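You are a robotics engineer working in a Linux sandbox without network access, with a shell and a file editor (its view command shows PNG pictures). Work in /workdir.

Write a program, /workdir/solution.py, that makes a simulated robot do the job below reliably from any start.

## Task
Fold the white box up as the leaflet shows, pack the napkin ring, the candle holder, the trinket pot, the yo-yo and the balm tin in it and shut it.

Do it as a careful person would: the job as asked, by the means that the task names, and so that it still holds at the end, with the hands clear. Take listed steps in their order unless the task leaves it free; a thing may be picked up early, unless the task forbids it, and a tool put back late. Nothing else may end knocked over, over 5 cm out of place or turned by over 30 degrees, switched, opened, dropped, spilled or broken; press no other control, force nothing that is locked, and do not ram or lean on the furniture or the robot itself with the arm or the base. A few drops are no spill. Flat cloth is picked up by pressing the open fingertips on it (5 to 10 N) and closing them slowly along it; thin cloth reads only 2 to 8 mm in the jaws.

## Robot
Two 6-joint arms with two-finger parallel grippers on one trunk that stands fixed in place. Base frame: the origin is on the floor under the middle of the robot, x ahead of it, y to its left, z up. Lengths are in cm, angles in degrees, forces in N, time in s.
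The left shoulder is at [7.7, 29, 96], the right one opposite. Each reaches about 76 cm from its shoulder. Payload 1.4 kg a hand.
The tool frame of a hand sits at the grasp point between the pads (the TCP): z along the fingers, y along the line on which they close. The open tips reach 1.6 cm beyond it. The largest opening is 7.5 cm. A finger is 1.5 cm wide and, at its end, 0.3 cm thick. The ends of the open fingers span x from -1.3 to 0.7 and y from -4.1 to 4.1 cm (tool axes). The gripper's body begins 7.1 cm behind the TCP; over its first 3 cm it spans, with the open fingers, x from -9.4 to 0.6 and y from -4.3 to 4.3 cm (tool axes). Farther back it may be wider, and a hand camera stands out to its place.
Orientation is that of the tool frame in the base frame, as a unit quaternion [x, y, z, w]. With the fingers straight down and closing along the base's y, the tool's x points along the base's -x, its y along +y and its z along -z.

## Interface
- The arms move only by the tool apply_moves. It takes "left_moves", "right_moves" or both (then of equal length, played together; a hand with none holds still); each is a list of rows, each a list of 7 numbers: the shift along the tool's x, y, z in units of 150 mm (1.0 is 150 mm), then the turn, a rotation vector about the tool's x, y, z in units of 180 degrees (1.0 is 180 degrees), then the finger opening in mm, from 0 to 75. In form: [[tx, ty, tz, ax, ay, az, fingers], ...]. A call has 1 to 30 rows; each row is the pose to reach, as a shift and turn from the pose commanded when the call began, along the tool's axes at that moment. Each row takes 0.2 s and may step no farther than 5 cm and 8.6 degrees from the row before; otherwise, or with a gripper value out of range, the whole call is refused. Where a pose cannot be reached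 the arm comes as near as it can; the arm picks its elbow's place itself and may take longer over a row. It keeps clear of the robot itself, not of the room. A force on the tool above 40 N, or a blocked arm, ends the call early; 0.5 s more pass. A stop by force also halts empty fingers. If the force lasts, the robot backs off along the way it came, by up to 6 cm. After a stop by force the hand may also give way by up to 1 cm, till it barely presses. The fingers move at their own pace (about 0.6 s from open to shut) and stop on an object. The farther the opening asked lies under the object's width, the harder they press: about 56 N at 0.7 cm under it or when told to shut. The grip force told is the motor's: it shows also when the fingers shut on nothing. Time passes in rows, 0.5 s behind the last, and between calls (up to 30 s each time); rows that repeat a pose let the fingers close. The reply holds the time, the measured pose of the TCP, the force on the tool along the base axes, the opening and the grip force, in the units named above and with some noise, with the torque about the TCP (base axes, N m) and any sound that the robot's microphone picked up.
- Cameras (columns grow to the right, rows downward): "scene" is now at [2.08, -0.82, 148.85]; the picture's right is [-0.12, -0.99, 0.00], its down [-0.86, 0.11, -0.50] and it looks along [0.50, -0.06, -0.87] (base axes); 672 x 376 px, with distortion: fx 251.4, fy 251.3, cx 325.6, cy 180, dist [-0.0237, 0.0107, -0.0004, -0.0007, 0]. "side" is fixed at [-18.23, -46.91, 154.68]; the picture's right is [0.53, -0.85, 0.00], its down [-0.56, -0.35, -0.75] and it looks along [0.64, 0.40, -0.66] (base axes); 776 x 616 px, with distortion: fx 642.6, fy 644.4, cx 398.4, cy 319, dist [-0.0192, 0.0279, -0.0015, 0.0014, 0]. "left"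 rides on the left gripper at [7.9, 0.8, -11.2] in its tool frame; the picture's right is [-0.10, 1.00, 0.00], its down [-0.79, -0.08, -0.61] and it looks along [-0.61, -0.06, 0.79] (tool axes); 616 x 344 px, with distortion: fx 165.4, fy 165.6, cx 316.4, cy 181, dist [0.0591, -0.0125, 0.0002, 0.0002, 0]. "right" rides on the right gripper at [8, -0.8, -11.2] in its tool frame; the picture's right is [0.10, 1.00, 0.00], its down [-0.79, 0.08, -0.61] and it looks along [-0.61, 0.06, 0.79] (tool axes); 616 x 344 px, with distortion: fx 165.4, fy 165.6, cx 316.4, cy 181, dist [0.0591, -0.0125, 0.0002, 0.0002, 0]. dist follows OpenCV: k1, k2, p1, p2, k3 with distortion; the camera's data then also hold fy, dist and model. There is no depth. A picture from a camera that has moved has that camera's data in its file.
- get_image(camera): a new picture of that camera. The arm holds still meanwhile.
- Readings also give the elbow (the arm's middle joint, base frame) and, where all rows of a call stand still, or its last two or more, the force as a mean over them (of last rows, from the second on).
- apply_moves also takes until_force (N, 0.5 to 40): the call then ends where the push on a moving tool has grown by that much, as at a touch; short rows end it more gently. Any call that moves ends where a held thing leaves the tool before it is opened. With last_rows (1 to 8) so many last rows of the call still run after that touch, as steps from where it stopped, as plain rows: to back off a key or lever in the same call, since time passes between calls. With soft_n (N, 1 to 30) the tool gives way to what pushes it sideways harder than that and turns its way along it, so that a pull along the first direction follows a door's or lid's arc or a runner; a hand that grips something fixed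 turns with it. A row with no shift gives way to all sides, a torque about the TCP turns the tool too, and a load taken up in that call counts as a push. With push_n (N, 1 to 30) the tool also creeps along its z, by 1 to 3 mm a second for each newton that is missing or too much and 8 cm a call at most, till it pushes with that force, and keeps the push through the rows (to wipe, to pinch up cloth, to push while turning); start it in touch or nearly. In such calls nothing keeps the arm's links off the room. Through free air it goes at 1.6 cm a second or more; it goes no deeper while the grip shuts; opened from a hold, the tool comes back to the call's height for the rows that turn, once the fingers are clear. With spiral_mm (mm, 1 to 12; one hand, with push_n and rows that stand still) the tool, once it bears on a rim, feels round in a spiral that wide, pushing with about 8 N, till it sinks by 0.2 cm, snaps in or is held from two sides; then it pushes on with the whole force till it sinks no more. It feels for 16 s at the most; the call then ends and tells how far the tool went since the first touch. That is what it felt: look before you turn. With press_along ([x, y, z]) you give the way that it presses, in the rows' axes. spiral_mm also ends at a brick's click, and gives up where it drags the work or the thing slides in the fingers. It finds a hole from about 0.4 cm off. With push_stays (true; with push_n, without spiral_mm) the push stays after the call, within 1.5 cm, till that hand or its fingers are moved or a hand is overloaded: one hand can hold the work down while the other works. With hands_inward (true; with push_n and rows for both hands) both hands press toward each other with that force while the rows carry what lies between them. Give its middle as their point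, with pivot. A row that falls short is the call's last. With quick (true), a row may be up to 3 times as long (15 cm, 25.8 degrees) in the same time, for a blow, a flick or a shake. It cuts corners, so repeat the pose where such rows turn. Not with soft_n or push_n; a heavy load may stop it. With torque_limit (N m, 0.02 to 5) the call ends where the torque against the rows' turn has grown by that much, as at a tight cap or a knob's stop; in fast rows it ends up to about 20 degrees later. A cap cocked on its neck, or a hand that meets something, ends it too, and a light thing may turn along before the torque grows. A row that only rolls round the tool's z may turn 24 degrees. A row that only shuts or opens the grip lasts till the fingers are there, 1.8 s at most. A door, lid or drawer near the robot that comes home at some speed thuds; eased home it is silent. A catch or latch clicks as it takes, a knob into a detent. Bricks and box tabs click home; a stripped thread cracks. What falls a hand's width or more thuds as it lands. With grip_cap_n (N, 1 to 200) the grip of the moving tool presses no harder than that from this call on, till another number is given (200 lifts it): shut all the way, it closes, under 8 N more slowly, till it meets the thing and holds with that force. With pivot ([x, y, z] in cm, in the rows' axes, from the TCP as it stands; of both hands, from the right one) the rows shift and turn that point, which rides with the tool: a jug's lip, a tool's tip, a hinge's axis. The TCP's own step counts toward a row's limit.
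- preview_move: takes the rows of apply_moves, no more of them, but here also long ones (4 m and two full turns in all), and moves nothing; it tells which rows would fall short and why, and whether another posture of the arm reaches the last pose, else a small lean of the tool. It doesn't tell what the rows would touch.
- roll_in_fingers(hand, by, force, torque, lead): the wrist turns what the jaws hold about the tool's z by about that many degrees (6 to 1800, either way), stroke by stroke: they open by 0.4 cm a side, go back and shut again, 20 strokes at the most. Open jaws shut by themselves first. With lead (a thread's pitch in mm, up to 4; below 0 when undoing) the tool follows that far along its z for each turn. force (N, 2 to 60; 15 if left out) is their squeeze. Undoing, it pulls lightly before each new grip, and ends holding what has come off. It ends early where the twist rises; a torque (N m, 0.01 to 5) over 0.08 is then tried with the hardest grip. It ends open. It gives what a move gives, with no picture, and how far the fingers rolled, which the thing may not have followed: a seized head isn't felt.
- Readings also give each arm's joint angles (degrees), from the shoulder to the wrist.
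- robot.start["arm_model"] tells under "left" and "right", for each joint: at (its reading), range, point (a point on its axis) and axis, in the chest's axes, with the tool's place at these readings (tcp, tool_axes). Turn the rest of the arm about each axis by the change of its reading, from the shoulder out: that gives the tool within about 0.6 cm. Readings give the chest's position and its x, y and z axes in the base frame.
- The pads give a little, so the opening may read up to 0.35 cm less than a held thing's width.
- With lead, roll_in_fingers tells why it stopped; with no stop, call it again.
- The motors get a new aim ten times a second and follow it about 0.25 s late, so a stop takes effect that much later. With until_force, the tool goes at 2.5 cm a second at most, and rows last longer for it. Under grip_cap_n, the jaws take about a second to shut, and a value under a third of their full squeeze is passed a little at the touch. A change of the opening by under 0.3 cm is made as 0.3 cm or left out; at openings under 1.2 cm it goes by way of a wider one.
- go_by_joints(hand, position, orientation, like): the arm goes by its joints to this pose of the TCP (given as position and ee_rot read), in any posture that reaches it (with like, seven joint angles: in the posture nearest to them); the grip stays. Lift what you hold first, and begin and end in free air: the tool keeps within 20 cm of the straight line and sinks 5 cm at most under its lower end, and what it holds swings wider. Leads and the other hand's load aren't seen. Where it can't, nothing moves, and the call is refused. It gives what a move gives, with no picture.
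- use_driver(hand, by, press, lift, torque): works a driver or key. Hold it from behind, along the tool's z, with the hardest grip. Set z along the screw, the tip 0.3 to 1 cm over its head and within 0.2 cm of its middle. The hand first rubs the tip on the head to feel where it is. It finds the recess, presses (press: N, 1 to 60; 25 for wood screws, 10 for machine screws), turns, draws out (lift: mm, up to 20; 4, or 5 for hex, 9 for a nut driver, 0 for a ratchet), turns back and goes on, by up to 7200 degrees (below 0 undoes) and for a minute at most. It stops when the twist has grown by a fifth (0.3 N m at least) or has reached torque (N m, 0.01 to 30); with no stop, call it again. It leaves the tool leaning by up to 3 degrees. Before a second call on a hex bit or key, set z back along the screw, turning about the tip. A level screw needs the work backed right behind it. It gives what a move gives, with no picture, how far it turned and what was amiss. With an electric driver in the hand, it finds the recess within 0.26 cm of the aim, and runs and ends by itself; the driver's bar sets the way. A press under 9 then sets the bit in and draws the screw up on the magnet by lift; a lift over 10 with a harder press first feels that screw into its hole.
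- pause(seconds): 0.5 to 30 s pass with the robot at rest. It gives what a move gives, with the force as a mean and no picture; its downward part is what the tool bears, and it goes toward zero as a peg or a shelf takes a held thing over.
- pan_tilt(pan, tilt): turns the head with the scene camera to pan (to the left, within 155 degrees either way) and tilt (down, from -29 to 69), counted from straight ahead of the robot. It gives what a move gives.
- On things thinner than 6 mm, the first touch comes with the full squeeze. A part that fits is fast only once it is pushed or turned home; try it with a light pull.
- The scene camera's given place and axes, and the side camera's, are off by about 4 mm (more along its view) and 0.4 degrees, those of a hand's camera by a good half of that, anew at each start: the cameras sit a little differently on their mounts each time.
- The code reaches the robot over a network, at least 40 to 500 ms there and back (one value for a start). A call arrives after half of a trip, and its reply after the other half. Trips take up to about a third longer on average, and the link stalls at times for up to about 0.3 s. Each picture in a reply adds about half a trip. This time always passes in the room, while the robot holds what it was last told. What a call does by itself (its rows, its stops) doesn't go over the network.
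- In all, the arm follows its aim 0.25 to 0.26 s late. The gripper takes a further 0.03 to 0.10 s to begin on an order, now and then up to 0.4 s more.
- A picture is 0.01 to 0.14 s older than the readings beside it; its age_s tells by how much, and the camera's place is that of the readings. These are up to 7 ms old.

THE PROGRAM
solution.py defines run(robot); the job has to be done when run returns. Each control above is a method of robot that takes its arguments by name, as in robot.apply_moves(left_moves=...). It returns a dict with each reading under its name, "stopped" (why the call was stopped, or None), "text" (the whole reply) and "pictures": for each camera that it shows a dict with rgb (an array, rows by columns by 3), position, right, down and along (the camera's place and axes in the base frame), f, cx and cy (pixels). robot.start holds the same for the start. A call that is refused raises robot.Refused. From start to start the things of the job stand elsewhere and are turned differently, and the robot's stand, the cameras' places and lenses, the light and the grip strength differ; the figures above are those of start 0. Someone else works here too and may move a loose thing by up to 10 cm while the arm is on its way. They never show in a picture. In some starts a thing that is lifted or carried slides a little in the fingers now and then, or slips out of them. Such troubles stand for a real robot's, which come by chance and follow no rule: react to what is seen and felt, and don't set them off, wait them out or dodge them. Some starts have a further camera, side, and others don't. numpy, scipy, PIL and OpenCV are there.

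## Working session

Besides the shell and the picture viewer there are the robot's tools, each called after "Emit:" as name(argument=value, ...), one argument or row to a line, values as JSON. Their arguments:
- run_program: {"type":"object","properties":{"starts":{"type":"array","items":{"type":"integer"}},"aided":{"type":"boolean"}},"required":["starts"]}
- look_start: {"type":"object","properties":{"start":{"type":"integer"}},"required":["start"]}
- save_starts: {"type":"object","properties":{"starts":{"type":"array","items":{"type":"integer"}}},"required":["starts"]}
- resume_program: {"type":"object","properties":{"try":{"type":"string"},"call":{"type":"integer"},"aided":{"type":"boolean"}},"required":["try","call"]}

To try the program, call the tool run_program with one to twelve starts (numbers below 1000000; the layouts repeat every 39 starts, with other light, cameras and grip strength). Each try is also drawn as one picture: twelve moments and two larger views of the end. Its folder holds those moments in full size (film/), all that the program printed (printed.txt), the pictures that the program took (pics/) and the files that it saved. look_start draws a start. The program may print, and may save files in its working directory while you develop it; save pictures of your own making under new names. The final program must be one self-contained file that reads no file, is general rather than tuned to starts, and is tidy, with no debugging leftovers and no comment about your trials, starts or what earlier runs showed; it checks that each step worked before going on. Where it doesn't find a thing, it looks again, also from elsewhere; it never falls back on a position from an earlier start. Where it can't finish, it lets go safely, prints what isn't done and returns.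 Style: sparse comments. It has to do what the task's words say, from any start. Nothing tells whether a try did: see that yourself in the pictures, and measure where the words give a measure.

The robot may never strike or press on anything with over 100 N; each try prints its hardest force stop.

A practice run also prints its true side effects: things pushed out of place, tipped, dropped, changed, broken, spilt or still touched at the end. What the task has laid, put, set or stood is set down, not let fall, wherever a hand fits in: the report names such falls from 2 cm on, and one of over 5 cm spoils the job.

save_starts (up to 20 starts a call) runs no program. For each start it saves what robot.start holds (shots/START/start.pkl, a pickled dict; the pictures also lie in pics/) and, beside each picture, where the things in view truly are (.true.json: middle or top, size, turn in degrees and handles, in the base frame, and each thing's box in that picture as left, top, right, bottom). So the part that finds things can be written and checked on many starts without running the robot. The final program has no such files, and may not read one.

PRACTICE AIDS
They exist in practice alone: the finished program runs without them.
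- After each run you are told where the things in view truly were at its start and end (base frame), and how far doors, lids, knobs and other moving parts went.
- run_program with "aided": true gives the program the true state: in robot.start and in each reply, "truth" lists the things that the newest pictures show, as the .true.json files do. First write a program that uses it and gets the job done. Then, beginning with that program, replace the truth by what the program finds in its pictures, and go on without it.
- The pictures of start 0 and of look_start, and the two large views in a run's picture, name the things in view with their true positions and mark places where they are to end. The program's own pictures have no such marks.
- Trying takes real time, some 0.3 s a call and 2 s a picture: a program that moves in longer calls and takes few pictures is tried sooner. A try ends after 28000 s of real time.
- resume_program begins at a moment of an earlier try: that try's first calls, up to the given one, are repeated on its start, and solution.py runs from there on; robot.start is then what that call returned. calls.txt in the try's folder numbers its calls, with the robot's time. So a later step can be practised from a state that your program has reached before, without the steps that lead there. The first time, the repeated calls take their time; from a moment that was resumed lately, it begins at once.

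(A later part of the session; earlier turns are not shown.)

```bash
cd /workdir; cat src/74_pack.py; cat src/80_main.py
```

```text
# ---------------------------------------------------------------- packing

# the four corners of the box and its middle, with the tilt at which the tapered fingers clear the walls there
BERTHS = [(1, 1, 33), (-1, 1, 33), (1, -1, 21), (-1, -1, 21), (0, 0, 27)]
TILTS = {name: tilt for name, (_, _, tilt) in zip(THINGS, BERTHS)}
SEARCHES = [((34, -12, 20), lean(20, 0)), ((29, -24, 17), lean(10, -30)), ((28, -4, 17), lean(45, -30)),
            ((40, 2, 20), lean(30, 20)), ((50, -14, 18), lean(15, 30))]


def bearing(arm, p):
    return np.degrees(np.arctan2(p[1] - 30 * SIDE[arm.hand], p[0] - 6))


class Packer(Folder):
    def locate(self, names):
        """Find things from the head, and from the right hand where that fails."""
        self.park(*self.arms)
        feet = self.room.feet[self.box.distance(self.room.feet) > 1.5]
        for outlook in (None, *SEARCHES):
            if names and outlook:
                self.right.swing(np.add(outlook[0], Z * TABLE), outlook[1], grip=75, hold=2)
            if names:
                view = self.view('right' if outlook else 'scene')
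                names = [name for name in names if not self.see(view, name, feet)]
        if names:
            raise Failed('I cannot find the ' + ' and the '.join(names))

    def see(self, view, name, feet, least=.42):
        foot, score = spot(view, name, feet)
        if score > least:
            self.things[name] = foot = pinpoint(view, name, foot)
        DEV.thing(name, foot, score, view.told[0])  #D
        return score > least

    def look_inside(self, name):
        """Note where in the box a thing lies, if it does."""
        self.hover(self.right, *self.box.pose(0, 0, 0, lean(90, 29)), grip=75, height=11)
        self.look('right')
        feet = self.box.c + cuboid(np.arange(-5.4, 5.5, .3), np.arange(-5.4, 5.5, .3), [CARD]) @ self.box.B.T
        for other in (name, *self.packed):
            foot, score = spot(self.views[-1], other, feet)
            if score > .3:
                self.packed[other] = self.box.local(foot)
            DEV.thing(other, foot, score, 'inside')  #D
        return name in self.packed

    def grip_pose(self, name, foot, azimuth, tilt):
        return foot + Z * (THINGS[name][1] - 1), lean(azimuth, tilt)

    def best_grip(self, name, foot, arms, tilts, turns=range(-135, 136, 15)):
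        """The easiest way for the open fingers to stand around a thing at foot: arm, azimuth and tilt."""
        others, width = [n for n in self.things if n != name], min(7.5, 2 * THINGS[name][0] + 1.5)
        ways = [(abs(tilt - 25) / 12 + abs(turn) / 60 + 2 * (arm is self.left), arm, bearing(arm, foot) + turn, tilt)
                for arm in arms for tilt in tilts for turn in turns]
        best = .15, None
        for _, arm, azimuth, tilt in sorted(ways, key=lambda way: way[0]):
            p, R = self.grip_pose(name, foot, azimuth, tilt)
            gap = self.clearance(arm, p, R, width, others)
            if gap > best[0]:
                gap = min(gap, arm.bend(p, R) / 30 - 1)
            if gap > best[0] and self.clearance(arm, *self.above(arm, p, R, 9), 7.5) > .3:
                best = gap, (arm, azimuth, tilt)
                if gap > .7:
                    break
        return best[1]

    def holds(self, arm, name):
        return abs(arm.width - 2 * THINGS[name][0] + .1) < .5

    def pick(self, name, arm, azimuth, tilt):
        DEV.step(f'pick {name} {arm.hand} {azimuth:.0f} {tilt}')  #D
        was, width = self.things.pop(name), min(75, 20 * THINGS[name][0] + 15)
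        near = was + cuboid(np.arange(-13, 13, .4), np.arange(-13, 13, .4), [0.])
        for _ in range(2):
            self.hover(arm, *self.grip_pose(name, was, azimuth, tilt), grip=75)
            view = self.view(arm.hand)
            # in the hand's shadow it matches poorly, which will do if it is just where it was
            if not (self.see(view, name, near[self.box.distance(near) > 1.5])
                    or self.see(view, name, near[np.linalg.norm(near - was, axis=1) < 1.3], .14)):
                raise Moved(f'the {name} is not where it was')
            off, was = np.linalg.norm(self.things[name] - was), self.things[name]
            if off > 3.5:
                raise Moved(f'the {name} has moved')
            if off < 1.5:
                break
        p, R = self.grip_pose(name, self.things.pop(name), azimuth, tilt)
        arm.move((p + Z * 2.3, R), grip=width, step=2, hold=2, cap=15)
        arm.true_up()
        arm.to(p, step=.8, hold=1)
        arm.move(grip=0, hold=7)
        DEV.say('gripped', arms=[arm])  #D
        if not self.holds(arm, name):
            raise Moved(f'the {name} is not in the fingers')
        self.carried = arm, p, R

    def carry(self, arm, name, foot, azimuth, tilt):
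        """Bring the held thing to foot, low but for where walls are in the way; set it down and open the jaws a little."""
        p, R = self.grip_pose(name, foot, azimuth, tilt)
        low = TABLE + THINGS[name][1] - 1
        start, held = self.above(arm, *arm.aim, low - TABLE + 3.2)
        shares = np.linspace(0, 1, 41)
        line = start + (p - start) * [1, 1, 0] * shares[:, None]
        walled = np.flatnonzero(self.box.distance(line, standing=True) < 6.5)
        k = max(0, walled[0] - 1) if len(walled) else 20
        half, over = held @ turned(turn_of(held.T @ R) * shares[k]), self.above(arm, p, R, low - TABLE + (6.6 if len(walled) else 3.2))
        for way in ([(start, held), (line[k], half)], [(np.r_[line[k, :2], over[0][2]], half), over], [(p + Z * 1.1, R)]):
            arm.move(*way, step=2, turn=5, hold=2)
            DEV.say('carry', arms=[arm])  #D
            if not self.holds(arm, name):
                self.carried = None
                raise Moved(f'the {name} has slipped out')
            arm.true_up()
        self.carried = None
        arm.to(p, step=.4, hold=2)
        DEV.thing(name, foot, 0, 'down')  #D
        arm.move(grip=20 * THINGS[name][0] + 5, hold=4)

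    def new_place(self, name, arm, tilt, fits):
        """The nearest bare place that fits and where the right hand can take a thing again, and the azimuth to set it down with."""
        feet = self.room.feet[(self.room.inland[self.room.cell(self.room.feet)] > 4) & (self.room.feet[:, 0] > 28)][::3]
        apart = np.min([np.linalg.norm(feet - p, axis=1) for n, p in self.things.items() if n != name] + [np.full(len(feet), 9)], 0)
        cost = np.linalg.norm(feet - self.things[name], axis=1) + 5 * (9 - apart)
        good = (apart > 6) & fits(feet) & (np.linalg.norm(feet[:, :2] - [6, -30], axis=1) < 54)
        for foot in feet[good][np.argsort(cost[good])][:240:4]:
            down = self.best_grip(name, foot, [arm], [tilt], range(-90, 91, 30))
            if down and self.best_grip(name, foot, [self.right], [TILTS[name]], range(-90, 91, 30)):
                return foot, down[1]
        return None

    def shift(self, name, fits):
        """Move a thing to a place that fits; false if there is none."""
        for arms in (self.arms, [self.right], [self.left]):
            way = self.best_grip(name, self.things[name], arms, (22, 10, 0, 32, 40, 47, -15, -30, -37))
            place = way and self.new_place(name, way[0], way[2], fits)
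            if place:
                break
        else:
            return False
        (arm, _, tilt), (foot, azimuth) = way, place
        self.park(*(other for other in self.arms if other is not arm))
        self.pick(name, *way)
        DEV.step(f'shift {name} to {foot[:2]}')  #D
        self.carry(arm, name, foot, azimuth, tilt)
        self.things[name] = foot
        arm.move(grip=min(75, 20 * THINGS[name][0] + 15), hold=1)
        self.rise(arm)
        return True

    def berth(self, radius):
        """The first free place that leaves room for the flap, or else the top of what lies there: spot, side and tilt."""
        def overlap(at):
            return max((THINGS[n][0] + radius - np.linalg.norm(p - at) for n, p in self.packed.items()), default=0)

        options = []
        for sx, sy, tilt in BERTHS:
            at = np.array([(4.7 - radius) * sx, {-1: radius / 2 - 4.75, 0: .7, 1: 7 - radius}[sy], CARD])
            if not sx:
                at = min(at + cuboid(np.linspace(-.6, .6, 7), np.linspace(-.6, .6, 7), [0.]), key=overlap)
            options.append((at, sx, tilt, 0) if overlap(at) < .6 else (at + Z * 2.2, 0, tilt, 9 - overlap(at)))
        return min(options, key=lambda option: option[3])[:3]

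    def pack(self, name):
        """The fingers don't fit into a corner, so a thing is set down short of it and pushed there."""
        arm, box, radius = self.right, self.box, THINGS[name][0]
        at, sx, tilt = self.berth(radius)
        if not self.best_grip(name, self.things[name], [arm], [tilt]):
            self.shift(name, lambda feet: box.distance(feet) > 8)
        way = self.best_grip(name, self.things[name], [arm], [tilt, TILTS[name]])
        if way is None:
            raise Failed(f'I cannot reach the {name}')
        self.pick(name, *way)
        DEV.step('pack ' + name)  #D
        self.carry(arm, name, box.at(*at), box.yaw + 90, way[2])
        if sx:
            R = box.B @ rot(Y, -19 * sx) @ lean(90, way[2])
            p = box.at(sx * (8.65 - 3 * radius), at[1], 1.2) - R[:, 1] * sx * (radius + .25)
            arm.move((p, R), step=.3, turn=3, hold=2)
            arm.move((p - box.B @ X * .25 * sx + Z * .3, R), self.above(arm, p - box.B @ X * sx * 2, R, 7), step=1)
        if not self.look_inside(name):
            raise Moved(f'the {name} is not in the box')




# ---------------------------------------------------------------- the job

# for work at the box's near side, far side and front: its least x, and its least distance from the leaflet
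NEAR, FAR, FRONT = (38.2, 14), (37.4, 16.5), (38.2, 12.5)
SHUTTING_Y = -1.5
# panel: the side of the box that the hands need room on, where the left hand waits, where the right one holds
SWEEPS = {'side L': (NEAR, (-11, 8, 0, lean(-85, 30)), (4, -2, 78, 40)), 'side R': (FAR, (11, 10, 0, lean(-90, 30)), (-3, -2.5, 72, 38)),
          'wing L': (NEAR, (-11, 28, 0, lean(-85, 30)), (3, 17, 72, 29)), 'wing R': (FAR, (11, 30, 0, lean(-90, 30)), (-4, 16, 76, 31)),
          'flap': (NEAR, (0, 36, 0, lean(-45, 25)), (-4, 16, 76, 31))}


class Job(Closer):
    def __init__(self, robot):
        super().__init__(robot)
        self.room, self.folding_y, self.loose = None, 18., {}
        self.locked = self.lid_touched = False
        self.things, self.packed, self.carried = {}, {}, None

    def survey(self):
        DEV.step('survey')  #D
        self.park(*self.arms)
        for pan, tilt in ((10, 60), (25, 55), (-5, 55)):
            self.call('pan_tilt', pan=pan, tilt=tilt)
            view = self.view('scene')
            if self.find_box(view, places(42, 15, 21, 33, 1.5), np.arange(-180, 180, 6)):
                break
        else:
            raise Failed('I cannot find the box')
        self.note_place(view)
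        self.room = Room(view, self.box)
        self.learn_arm(self.left, 4)
        self.learn_arm(self.right, 5)
        self.room = Room(self.view('scene'), self.box)
        self.folding_y = self.within_reach(np.clip(self.room.right + 43, 18, 21), (7.5, -3.8, 3.3), lean(86, 44), 43)

    def within_reach(self, y, at, R, bend):
        """Lessen the box's y till the right hand gets to this place on it with its elbow bent so far."""
        for y in y - np.arange(0, 5, .5):
            if self.right.bend(np.add(at, [39, y, TABLE]), R) > bend:
                break
        return y

    def span(self, y, side):
        """The range of x in which the box leaves the hands room between the robot and the leaflet."""
        leaflet = self.room.far[abs(self.room.ys - y) < 9].min()
        high = min(41, leaflet - side[1])
        return min(side[0], high - 1.6), high

    def station(self, y, side, work_y=0):
        low, high = self.span(y + work_y, side)
        askew = 4 if self.locked or self.box.a['front'] < 20 else 14
        for _ in range(3):
            if low < self.box.c[0] < high and abs(self.box.c[1] - y) < 1.5 and abs(self.box.yaw) < askew:
                return
            (self.tow if self.locked else self.drag)(max(low + .8, high - 2), y)
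        raise Failed('the box does not slide into place')

    def clear_things(self):
        """Get the things out of the blank's way, and to where the right hand can take them."""
        y = self.folding_y
        first, last, _ = self.route(self.span(y, NEAR)[0] + .8, y)

        def clear(feet):
            aside = feet[:, 1] < y - np.interp(feet[:, 0], [26, 28, 39, 42], [27.5, 26.2, 26.2, 24.5])
            return aside & (np.min([box.distance(feet) for box in first + last], 0) > 4.2)

        def anywhere(feet):
            return (self.box.distance(feet) > 4.2) & (np.min([np.linalg.norm(feet - p, axis=1) for p in self.things.values()], 0) > 5)

        self.locate(list(THINGS))
        for _ in range(14):
            amiss = [name for name, foot in sorted(self.things.items(), key=lambda item: item[1][1])
                     if not clear(foot[None] - Y * .7)[0] or not self.best_grip(name, foot, [self.right], [TILTS[name]])]
            if not amiss:
                return
            if not any(self.shift(name, fits) for fits in (clear, anywhere) for name in amiss):
                break
        self.folding_y = min(21, y + 1)
        raise Failed(f'I cannot get the {amiss[0]} out of the way')

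    def lay_out(self):
        self.clear_things()
        self.station(self.folding_y, NEAR)
        self.park(*self.arms)
        self.look('scene')
        self.note_place(self.view('scene'))
        self.learn_arm(self.right, 4)
        self.learn_arm(self.left, 6)

    def station_for(self, name):
        side = FAR if name.endswith('R') else NEAR
        if name == 'flap' or 'wing' in name:
            self.station(self.within_reach(SHUTTING_Y, (3, 17, 0), lean(72, 29), 47), side, 22)
        else:
            self.station(self.folding_y, side)

    def crease(self, name):
        if self.box.a[name] < LEAST_PRY[name]:
            self.station_for(name)
            self.park(self.right)
            self.pry(name)

    def fold(self, name, peak, least, hardest=28):
        more = 0
        for _ in range(5):
            if self.box.a[name] < least:
                self.crease(name)
                self.station_for(name)
                self.hover(self.left, *self.box.pose(*SWEEPS[name][1]))
                self.steady(self.right, *np.subtract(SWEEPS[name][2], np.multiply([0, 1.2, 8, 0], self.crowded)))
                self.sweep(name, peak + more, hardest + more)
                more += 3.5 * (self.box.a[name] > .7 * least)
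        if self.box.a[name] < least - 5:
            raise Failed(f'the {name} springs back')

    def turn_in(self, name):
        for gap in (1.6, 1.3, 1.2):
            if self.box.a[name] < 77:
                self.station_for(name)
                if 'back' in name:
                    self.hover(self.left, *self.box.pose(0, 12, 0, lean(-75, 44)))
                    self.steady(self.right, 0, -5.5, 85, 35)
                else:
                    self.hover(self.right, *self.box.pose(0, -16, 0, lean(90, 44)))
                    self.steady(self.left, 0, 3.7, -88, 31)
                self.fold_ear(self.left if 'back' in name else self.right, name, gap)
        if self.box.a[name] < 70:
            raise Failed(f'the {name} springs back')

    def lock_front(self):
        if not self.locked:
            if self.box.a['front'] < 20:
                self.crease('inner')
            self.station(self.folding_y, FRONT)
            self.hover(self.right, *self.box.pose(0, -16, 0, lean(90, 44)), height=11)
            self.steady(self.left, 0, 3.7, -88, 31)
            self.look_at_sides()
            self.ease_out('side R')
            self.ease_out('side L')
            self.roll_front()
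            self.seat_tabs()

    def put_in(self, name):
        self.station(self.folding_y - 10, FRONT)
        self.park(self.left)
        if name not in self.things:
            if self.look_inside(name):
                return
            self.locate([name])
        self.pack(name)

    def shut(self):
        box = self.box
        if self.lid_touched:
            self.find_lid()
        if box.a['back'] + box.a['lid'] < 163:
            self.station(SHUTTING_Y, NEAR, 22)
            self.hover(self.left, *box.pose(0, 36, 0, roll(-37, 25)), height=11)
            if box.a['back'] + box.a['lid'] < 112:
                x, y, z = max(((*p[:2], p[2] + THINGS[name][1]) for name, p in self.packed.items()),
                              key=lambda top: 5 * top[2] - math.hypot(*top[:2]))
                self.steady(self.right, x, y, 88, 42, force=18, z=z)
            self.lid_touched = True
            if box.a['back'] < 35:
                self.lift_lid()
            self.raise_lid()
            self.bring_lid_over()
            self.tuck()
        for press in (self.press_lid, self.press_rim):
            press()
            self.find_lid()
            if box.a['back'] < 82 or box.a['back'] + box.a['lid'] < 176:
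                raise Failed('the lid does not stay shut')
        self.park(self.right)

    def let_go(self):
        if self.carried:
            (arm, p, R), self.carried = self.carried, None
            self.rise(arm, 8)
            arm.swing(*self.above(arm, p, R, 8))
            arm.to(p, step=1, hold=2)
        self.withdraw()

    def attempt(self, step, *arguments):
        """Do a step; where it goes wrong, let go, look at the box anew and begin it again."""
        self.loose, self.crowded = {}, 0
        for count in range(7):
            try:
                if count:
                    self.let_go()
                if count and self.room and not self.lid_touched:
                    self.look('scene', loose={name: (low, max(110, high)) for name, (low, high) in self.loose.items()})
                return step(*arguments)
            except Failed as why:
                log('  FAILED', repr(why))  #D
                DEV.failed()  #D
                reason = why
        raise reason

    def run(self):
        steps = [('find the box', self.survey), ('make room', self.clear_things), ('lay the blank out', self.lay_out)]
        steps += [(f'crease the {name}', self.crease, name) for name in ('inner', 'side R', 'side L')]
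        steps += [(f'fold up the {name}', self.fold, name, 159, 82, 20) for name in ('side L', 'side R')]
        steps += [(f'turn in the {name}', self.turn_in, name) for name in EAR_AZIMUTHS]
        steps += [('lock the front wall', self.lock_front)]
        steps += [(f'pack the {name}', self.put_in, name) for name in THINGS]
        steps += [(f'crease the {name}', self.crease, name) for name in ('flap', 'wing R', 'wing L')]
        steps += [(f'fold in the {name}', self.fold, name, 174, 88) for name in ('wing L', 'wing R')]
        steps += [('fold in the flap', self.fold, 'flap', 100, 42), ('shut the lid', self.shut)]
        for k, (_, step, *arguments) in enumerate(steps):
            try:
                self.attempt(step, *arguments)
            except Failed as why:
                print(f'Stopped because {why}. Not done: ' + '; '.join(text for text, *_ in steps[k:]))
                with contextlib.suppress(Failed):
                    self.let_go()
                return
        print('The box is folded, packed and shut.')


def run(robot):
    Job(robot).run()
```

```bash
cd /workdir; cat src/77_close.py; cat src/60_hands.py
```

```text
# ---------------------------------------------------------------- shutting

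LID_OUTLOOK = 0, -14, 14, roll(55)


class Closer(Packer):
    def behind_lid(self, back, lid, r=4.8):
        return self.box.on('lid', 0, 13.02 + r, -.2, back=back, lid=lid)

    def look_at_lid(self, states):
        """From above a lid ajar looks shut, so the right hand looks along it too. The first state is the likeliest."""
        def fitting(angles):
            box, seen = copy.deepcopy(self.box), [copy.copy(view) for view in views]
            box.a['back'], box.a['lid'], box.a['flap'] = angles
            fit(seen, box, np.r_[1, 1, 2, [3 if name in ('back', 'lid', 'flap') else 1 for name in NAMES[1:]]], [8, 5, 3, 2, 2])
            return outline_support(seen, box) * (1.1 if angles is states[0] else 1), box

        views = [self.view('scene'), self.view('right')]
        for _ in range(2):
            support, box = max(map(fitting, states), key=lambda result: result[0])
            log('   lid', support, *[f"{box.a[n]:.0f} ({DEV.now(n)})" for n in ('back', 'lid', 'flap')])  #D
            if support < 60:
                self.look('scene', loose={'back': (-4, 100)})
                raise Moved('the box has moved')
            self.box.c, self.box.yaw = box.c, box.yaw
        self.box.a.update({name: box.a[name] for name in ('back', 'lid', 'flap')})

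    def find_lid(self):
        self.park(self.left)
        self.hover(self.right, *self.box.pose(*LID_OUTLOOK), grip=0, height=14)
        ajar = (0, 0), (16, 2), (40, 8), (57, 5), (55, 25), (52, 52), (70, 52), (90, 58), (90, 70)
        self.look_at_lid([(88, 92, 87), (88, 86, 92), (88, 79, 96)] + [(*lid, flap) for lid in ajar for flap in (30, 49, 66)])

    def lift_lid(self):
        """Lift back wall and lid by the flap, so that a finger fits under them."""
        arm, box = self.left, self.box
        DEV.step('lift', 'flap', 'lid', 'back')  #D

        def pinch(share, out=2.4):
            back, lid, flap = 42 * share, 28 * share, box.a['flap'] - 8 * share
            return box.on('flap', 0, 27.8 + out, back=back, lid=lid, flap=flap), box.B @ roll(back + lid + flap - 90, 25)

        self.hover(arm, *pinch(0, 8), grip=25)
        self.look('left', loose={'flap': (box.a['flap'] - 14, box.a['flap'] + 14)})
        arm.move(pinch(0, 8), pinch(0, 5.5), hold=2, cap=10)
        arm.true_up()
        arm.move(pinch(0), step=.8)
        arm.move(grip=0, hold=6)
        DEV.say('pinched', 'flap', arms=[arm])  #D
        if not .1 < arm.width < 1:
            raise Failed('the flap is not in the fingers')
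        arm.move(*map(pinch, np.linspace(.1, 1, 10)), step=1.2, turn=4, hold=2)
        DEV.say('lifted', 'back', 'lid', 'flap', arms=[arm])  #D
        arm.move(*map(pinch, np.linspace(.9, .5, 5)), step=1.5, turn=5)
        arm.move(grip=30, hold=3)
        arm.move(pinch(.47, 7))
        box.a.update(back=16, lid=2, flap=box.a['flap'] - 1)

    def raise_lid(self):
        """Stand the back wall up once, so that it stays half way, and remain behind the lid."""
        arm, box = self.left, self.box
        DEV.step('raise', 'flap', 'lid', 'back', 'wing L', 'wing R')  #D
        arm.trim = np.zeros(6)
        arm.move(box.pose(0, 35, 12, roll(-30)), box.pose(0, 33, 3, roll(-55)), grip=0, cap=200)
        arm.move(box.pose(0, 25, 2, roll(-57)), box.pose(0, 23, 6, roll(-64)), box.pose(0, 21, 9, roll(-68)), step=1.2)
        arm.move(box.pose(0, 15, 12, roll(-68)), box.pose(0, 11, 10.5, roll(-65)), step=1.2, hold=1, force=box.B @ [0, -3, 0])
        arm.move((self.behind_lid(66, 29, 4.5), box.B @ roll(-62)), (self.behind_lid(80, 32, 4.5), box.B @ roll(-60)),
                 step=.6, hold=2, force=box.B @ [0, -5, -1])
        DEV.say('up', 'back', 'lid')  #D
        arm.move((self.behind_lid(50, 18, 4.5), box.B @ roll(-65)), step=1, hold=1, force=NOTHING)
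        box.a.update(back=57, lid=3)

    def straddle(self, slope):
        """One fingertip on the back wall and one on the lid, which rises by slope."""
        top, low = self.behind_lid(90, 90 - slope), self.box.at(0, 8.1, 4.2)
        _, y, z = (top - low) @ self.box.B
        return (top + low) / 2, self.box.B @ roll(np.degrees(np.arctan2(-z, -y))), 10 * math.hypot(y, z)

    def bring_lid_over(self):
        """The right fingers keep the box from sliding while the left ones tip the lid over it."""
        left, right, box = self.left, self.right, self.box
        DEV.step('over', 'flap', 'lid', 'back', 'front', 'wing L', 'wing R')  #D

        def pose(back, lid, swing, width):
            R = box.B @ roll(-swing)
            return self.behind_lid(back, lid) + R[:, 1] * width / 2, R, width * 10

        self.rise(right)
        right.move(box.pose(0, -13, 10, roll(40)), box.pose(0, -10.5, 4.2, roll(55)), step=2, hold=2)
        right.true_up()
        right.to(box.at(0, -8.3, 4.2), step=.6, hold=1)
        left.move(*(pose(50, 14, 65, width) for width in (1.5, 3, 4.5, 6)), step=.5, hold=1)
        for stage, down in (((85, 25, 60, 6.6), 1), ((90, 42, 56, 6.6), 2), ((90, 55, 47, 6), 3)):
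            self.play({left: left.plan(pose(*stage), step=.6, turn=3, hold=2, force=box.B @ [0, -3, -down]),
                       right: right.plan(hold=2, force=box.B @ [0, 3, 0])})
            DEV.say(stage, 'back', 'lid')  #D
        left.move(self.straddle(31), step=.5, turn=3, hold=2, force=box.B @ [0, -4, -3])
        self.play({left: left.plan(hold=2, force=box.B @ [0, -1, -3]),
                   right: right.plan(box.pose(0, -13, 6, roll(55)), box.pose(*LID_OUTLOOK), hold=2, force=NOTHING)})
        self.look_at_lid([(*lid, box.a['flap']) for lid in ((90, 58), (90, 40), (86, 68), (88, 80))])

    def tuck(self):
        """The right jaws bend the flap under and take the lid down, the left ones push back and finish."""
        left, right, box = self.left, self.right, self.box
        DEV.step('tuck', 'flap', 'lid', 'back', 'front', 'wing L', 'wing R')  #D
        slope, rest, R = 180 - box.a['back'] - box.a['lid'], box.a['flap'], box.B @ roll(55)

        def at_flap(slope, flap, off=.15):
            return box.on('flap', 0, 30.3, -off, back=90, lid=90 - slope, flap=flap) + R[:, 1] * 1.5, R

        def push(slope, flap, left_slope, down=0):
            size = min(.5 * (flap - rest), crease_moment(.5, flap)) / 2.5
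            c, s = cos_sin(slope)
            self.play({left: left.plan(self.straddle(left_slope), step=.3, turn=2, hold=3, force=box.B @ [0, -size * c, -3]),
                       right: right.plan(at_flap(slope, flap), step=.3, hold=3, force=box.B @ [0, c, -.7 * s] * size - Z * down)})
            DEV.say(f'e{slope:.0f} f{flap:.0f}', 'back', 'lid', 'flap')  #D

        if not 20 < slope < 42:
            raise Failed('the lid does not come over')
        right.move(at_flap(slope, rest, 1.2), grip=30, hold=2)
        right.true_up()
        right.contact = TIP - Y * 1.5
        for flap in (rest, 75, 95, 112):
            push(slope, max(flap, rest), 31)
        for stage in ((22, 110, 25, 1), (17, 107, 20, 2), (14, 104, 16, 3), (12, 102, 13, 3)):
            push(*stage)
        self.play({left: left.plan(hold=4, force=box.B @ [0, -2, -6]),
                   right: right.plan((at_flap(12, 90, 1.5)[0] + Z * .3, R), step=.3, hold=2, force=NOTHING)})
        DEV.say('let go', 'back', 'lid', 'flap')  #D
        right.move(box.pose(0, -11, 11, roll(45)), grip=0)
        left.move(self.straddle(3), step=.3, turn=2, hold=3, force=box.B @ [0, -2, -7])
        DEV.say('down', 'back', 'lid', 'flap')  #D
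        box.a.update(lid=88, flap=90)

    def press_lid(self):
        left, right, box = self.left, self.right, self.box
        DEV.step('press', 'flap', 'lid', 'back', 'front', 'rim', 'inner', 'wing L', 'wing R')  #D
        right.contact = TIP
        right.move(box.pose(0, -5.3, 10, roll(30)), grip=0, hold=2)
        right.true_up()
        for z in (8.8, 8, 7.2, 6.5, 5.9, 5.3):
            right.to(box.at(0, -5.3, z), step=.5, hold=2)
            DEV.say(f'z{z}', 'back', 'lid', 'flap', arms=[right])  #D
            blocked = right.pose()[0][2] - right.aim[0][2] > .55
            if blocked:
                right.to(box.at(0, -5.3, 12), step=1)
                break
        DEV.say('pressed', 'back', 'lid', 'flap')  #D
        if left.force.any():
            left.move(force=NOTHING, hold=1)
            left.move((left.aim[0] + box.B @ [0, 2, 3], left.aim[1]), box.pose(0, 18, 14, roll(-20)))
        if blocked:
            raise Failed('something is under the lid')
        box.a.update(back=89, lid=91, flap=89)

    def press_rim(self):
        """Towing the box by its front wall works the tabs up a little."""
        arm, box, R = self.right, self.box, rot(Y, -5) @ lean(90, -4)
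        DEV.step('rim', 'flap', 'lid', 'back', 'front', 'rim', 'inner')  #D
        arm.move(box.pose(0, -7.55, 11, R), box.pose(0, -7.55, 7.2, R), hold=2)
        arm.true_up()
        arm.to(box.at(0, -7.55, 5.6), step=.3)
        arm.press(26, hold=4)
        DEV.say('press', 'front', 'rim', 'inner', arms=[arm])  #D
        arm.top_up(29)
        DEV.say('top up', 'front', 'rim', 'inner', arms=[arm])  #D
# ---------------------------------------------------------------- getting about

NOTHING, FLAT = np.zeros(3), X + Y
SQUARE = 1.  # the yaw to begin with: folding turns the blank back a little
LID, MIDDLE = ((0, 17), (4, 17), (-4, 17), (0, 11), (5, 11)), ((0, 5.5), (0, 11), (5, 5), (-5, 5), (0, 17))
OUTLOOKS = {'left': [((38, 6, 16), lean(0)), ((38, 14, 12), roll(-45)), ((38, 14, 10), lean(-85, 30)),
                     ((41, 12, 10), lean(0, 25)), ((34, 10, 10), lean(-72, 44)), ((44, 2, 8), lean(-90))],
            'right': [((36, -12, 14), lean(20, 40)), ((38, -16, 11), lean(88, 40)), ((39, -19, 12), roll(45)),
                      ((41, -9, 10), lean(70, 22)), ((29, -12, 12), lean(25, -33))]}


class Hands(Rig):
    """Moves that every step needs."""

    def above(self, arm, p, R, height):
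        """A pose over p, drawn back along the fingers or to the shoulder where reach or room run out."""
        def merit(top):
            q = arm.joints(top, R)
            slack = slack_in_joints(q)
            gap = self.room.gap(arm.parts(q)) if self.room and slack > 0 else 2
            return min(1, slack / 10, gap / 2, (arm.bend(top, R) - 25) / 27)

        def best(way, backs):
            return max((p + (Z - way * [back, back, 0]) * (TABLE + height - p[2]) for back in backs), key=merit)

        top = best(R[:, 2], (0, .4, .8, 1.3))
        return top if merit(top) > 0 else best(unit(p - [6, 30 * SIDE[arm.hand], p[2]]), (.4, -.4, .8, -.8, 1.3)), R

    def rise(self, arm, height=9.):
        if arm.force.any():
            arm.move(force=NOTHING, hold=1)
        if arm.aim[0][2] < TABLE + height - .1:
            arm.go(*self.above(arm, *arm.aim, height), step=2.5)

    def hover(self, arm, p, R, grip=None, height=9.):
        self.rise(arm, min(height, 9))
        arm.swing(*self.above(arm, p, R, height), grip=grip, hold=2)

    def park(self, *arms):
        for arm in arms:
            p = np.array([27, 46 * SIDE[arm.hand], 98.])
            if np.linalg.norm(arm.aim[0] - p) > 3:
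                self.rise(arm, 11)
                arm.swing(p, lean(20 * SIDE[arm.hand], 10), step=4)

    def clearance(self, arm, p, R, width, things=(), box=None):
        """The least gap that a hand in this pose leaves, or less than zero if the arm can't take it."""
        q = arm.joints(p, R)
        if slack_in_joints(q) < 3:
            return -9.
        parts = arm.parts(q, width)
        P = np.concatenate(parts[:6])
        gaps = [self.room.gap(parts) - 1, (box or self.box).distance(P, standing=True).min() - .5]
        for name in things:
            offset = P - self.things[name]
            gaps.append(np.maximum(np.hypot(*offset.T[:2]) - THINGS[name][0], offset[:, 2] - THINGS[name][1]).min())
        return min(gaps)

    def withdraw(self):
        """Let go and draw both hands back, whatever they were at."""
        for arm in self.arms:
            arm.trim, arm.contact = np.zeros(6), TIP
            with contextlib.suppress(Blocked):
                arm.to(arm.aim[0] + Z * .5 * (arm.force[2] < -8), force=NOTHING, hold=1)
                if arm.width > .15:
                    arm.move(grip=min(75, 10 * arm.width + 28), hold=5, cap=200)
        for arm in (self.right, self.left, self.right):
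            with contextlib.suppress(Blocked):
                if arm.aim[0][2] < TABLE + 11:
                    arm.to(arm.aim[0] - arm.aim[1][:, 2] * 2 + Z, step=1)
                self.park(arm)
        self.park(*self.arms)

    def learn_arm(self, arm, count):
        """Look at the flat blank from several sides, to learn how far the arm is from where it reads."""
        DEV.step('learn ' + arm.hand)  #D
        good = 0
        for (x, y, z), R in OUTLOOKS[arm.hand]:
            p = np.array([x, np.clip(self.box.c[1] + y, -12, 36 if arm is self.left else 7), TABLE + z])
            if good < count and self.clearance(arm, p, R, 7.5) > 0:
                arm.swing(p, R, grip=75, hold=2)
                view, box = self.view(arm.hand), copy.copy(self.box)
                self.check_box('scene')
                self.box.c, self.box.yaw = box.c, box.yaw
                good += self.sight(view)
        self.park(arm)
        if good < 2:
            raise Failed(f'the {arm.hand} camera does not find the box')

    def check_box(self, *cameras, loose=None):
        self.loose = loose or self.loose
        if self.look(*cameras, loose=loose) > 2:
            raise Moved('the box has moved')

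    def handhold(self, way, spots):
        """The room that the left fingertips have to lead the blank through these poses, where they press on it, and how."""
        arm, holds, best = self.left, [], (-99,)
        for (k, at), azimuth, trail in itertools.product(enumerate(spots), (0, -45, 45, -90, 90), (0, 12, -12, 24)):
            path = [box.at(*at, CARD) for box in way]
            ahead = [unit(b - a + X * .01) for a, b in ((path[0], path[1]), (path[-2], path[-1]))]
            R = rot(np.cross(Z, unit(sum(ahead))), trail) @ lean(azimuth)
            digs = arm.dig(path[0], R, ahead[0]), arm.dig(path[-1], R, ahead[1])
            holds.append((max(.3, max(digs), -.6 * min(digs)) + abs(trail) / 60 + abs(azimuth) / 900 + k / 20, at, R))
        for _, at, R in sorted(holds, key=lambda hold: hold[0]):
            gap = min(self.room.inland[self.room.cell(box.at(*at))] - 1 for box in way)
            for box, z in ((way[0], 8), *((box, CARD) for box in way[::-1])):
                if gap > best[0]:
                    gap = min(gap, self.clearance(arm, box.at(*at, z), R, 0, box=box))
            best = max(best, (gap, at, R), key=lambda hold: hold[0])
            if gap > .5:
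                break
        return best

    def route(self, x, y):
        """How to slide the box to x, y: the poses till it lies square, those after that, and the corner to turn it about."""
        box, best = self.box, (-99,)
        turn = SQUARE - box.yaw if abs(SQUARE - box.yaw) > 2.5 and box.a['front'] < 20 else 0
        for aside, sx in itertools.product(sorted(range(-14, 15, 2), key=lambda a: abs(a + turn / 4)), (1, -1)):
            pivot, end = np.array([sx * 6.5, -12.2, 0]), box.put(x + aside, y, SQUARE) if turn else box
            arc = [box.put(*(end.at(*pivot) - rot(Z, yaw) @ pivot)[:2], yaw) for yaw in box.yaw + np.linspace(0, turn, 4)]
            first = [box.put(*(box.c + (arc[0].c - box.c) * t)[:2], box.yaw) for t in (0, .33, .67)] + arc
            last = [end.put(*(end.c + ([x, y, TABLE] - end.c) * t)[:2], end.yaw) for t in (0, .5, 1)]
            gap = min(self.handhold(last, MIDDLE)[0], *(self.room.to_leaflet(b.corners()) - .5 for b in first + last))
            if turn:
                gap = min(gap, self.room.inland[self.room.cell(end.at(*pivot))] - 2,
                          *(self.clearance(self.right, end.at(*pivot), lean(70, 35), 0, box=b) for b in arc[::3]))
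                for poses, spots in ((arc, LID), (first[:4], MIDDLE)):
                    gap = min(gap, self.handhold(poses, spots)[0]) if gap > best[0] else gap
            best = max(best, (gap, first, last, pivot if turn else None), key=lambda route: route[0])
            if gap > .5 or not turn:
                break
        if best[0] < -.4:
            raise Failed('there is no way to slide the box')
        return best[1:]

    def drag(self, x, y):
        """Turn the box square by a fingertip on the lid, about one on the front wall; then slide it to x, y."""
        DEV.step(f'drag {x:.1f} {y:.1f}')  #D
        first, last, pivot = self.route(x, y)
        self.park(self.right)
        if pivot is not None:
            self.slide(*self.handhold(first[:4], MIDDLE)[1:], first[3].c, 1.5)
            self.steady(self.right, *pivot[:2], 70 - self.box.yaw, 35, force=9)
            self.slide(*self.handhold(first[3:], LID)[1:], None, .6)
            self.park(self.right)
        self.slide(*self.handhold(last, MIDDLE)[1:], last[-1].c, .6)

    def lift_off(self, arm):
        if arm.force.any():
            arm.move((arm.pose()[0] + Z * 3, arm.aim[1]), force=NOTHING, step=1)
        self.rise(arm, 8)

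    def slide(self, at, R, goal, near):
        """In short strokes, as the fingertip slips at times. With no goal the box turns square about the right hand."""
        arm, box = self.left, self.box
        for _ in range(30):
            tip, pivot = arm.pose()[0] if arm.force.any() else box.at(*at), self.right.pose()[0] * FLAT
            way = goal - box.c if goal is not None else pivot + rot(Z, np.clip(SQUARE - box.yaw, -12, 12)) @ (tip - pivot) - tip
            if np.linalg.norm(way) < near:
                return self.lift_off(arm)
            if arm.force.any() and np.linalg.norm(box.local(tip)[:2] - at) < 3:
                self.stroke(tip, way * min(1, 7 / np.linalg.norm(way)))
                made = (arm.pose()[0] - tip) * FLAT
                if goal is None:
                    turn = .85 * np.degrees(np.cross(tip - pivot, made)[2] / np.sum(((tip - pivot) * FLAT) ** 2))
                    box.c, box.yaw = pivot + rot(Z, turn) @ (box.c - pivot), box.yaw + turn
                else:
                    box.c = box.c + made * .9
                self.look('scene', 'left')
                DEV.say('after', arms=[arm])  #D
            else:
                self.lift_off(arm)
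                self.hover(arm, box.at(*at), R, grip=0, height=8)
                self.check_box('left')
                self.land(arm, box.at(*at, CARD + .7 * abs(R[2, 0])), R, force=10)
        raise Failed('the box does not follow the finger')

    def stroke(self, tip, way, push=10):
        """The arm is soft, so it is told the friction that it has to overcome."""
        arm = self.left
        goal = (tip + way + unit(way) * .3) * FLAT + Z * arm.aim[0][2]
        arm.to(goal, step=.7, force=unit(way) * min(7.5, 4 + 1.5 * np.linalg.norm(way)) - Z * push, push=push, hold=2)
        for _ in range(3):
            DEV.say(f'stroke {way[:2]}', arms=[arm])  #D
            miss = (goal - arm.pose()[0]) * FLAT
            if miss @ unit(way) < .3 or np.linalg.norm(way) > 5:
                break
            arm.to(arm.aim[0] + miss * min(1, 1.2 / np.linalg.norm(miss)), step=.5, push=push, hold=2)
        arm.to(arm.pose()[0] * FLAT + Z * goal[2], force=-Z * push, push=push, hold=1)

    def tow(self, x, y):
        """Take the box by its locked front wall and slide it to x, y."""
        arm, box, R = self.right, self.box, roll(0, 25)
        at = np.clip(36.7 - min(x, box.c[0]), -2.3, 2.3), -7.55
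        DEV.step(f'tow {x:.1f} {y:.1f}', 'front', 'rim', 'inner', 'front ear L', 'front ear R')  #D
        self.park(self.left)
        self.hover(arm, *box.pose(*at, 3.6, R), grip=35, height=10)
        self.check_box('right')
        arm.move(box.pose(*at, 6.5, R), step=2, hold=2, cap=200)
        arm.true_up()
        arm.move(box.pose(*at, 3.6, R), step=1, hold=1)
        arm.move(grip=7, hold=6)
        DEV.say('pinched', 'front', 'rim', 'inner', arms=[arm])  #D
        for _ in range(3):
            self.look('scene')
            if np.linalg.norm([x, y, TABLE] - box.c) < .5 and abs(box.yaw) < 1.2:
                break
            turn, (p, axes) = rot(Z, -box.yaw), arm.aim
            arm.move((turn @ (p - box.c) + [x, y, TABLE], turn @ axes), step=1, turn=2, hold=2)
            box.c, box.yaw = np.array([x, y, TABLE]), 0.
            DEV.say('towed', 'front', 'rim', 'inner', arms=[arm])  #D
        arm.move(grip=35, hold=4)
        self.rise(arm)

    def land(self, arm, p, R, force):
        arm.move((p + Z * .9, R), step=2, hold=1, cap=200)
        arm.to(p, step=.4)
        arm.press(force)

    def steady(self, arm, x, y, azimuth, tilt, force=25, z=CARD):
        """Hold the box down with shut fingertips."""
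        pose = x, y, z + .7 * cos_sin(tilt)[1], lean(azimuth, tilt)
        if arm.force.any() and np.linalg.norm(arm.aim[0] - self.box.at(*pose[:3])) < 1.5:
            return
        DEV.step(f'steady {arm.hand} {x} {y}')  #D
        self.hover(arm, *self.box.pose(*pose), grip=0)
        self.check_box(arm.hand)
        self.land(arm, *self.box.pose(*pose), force=force)
        DEV.say('holds', arms=[arm])  #D
```

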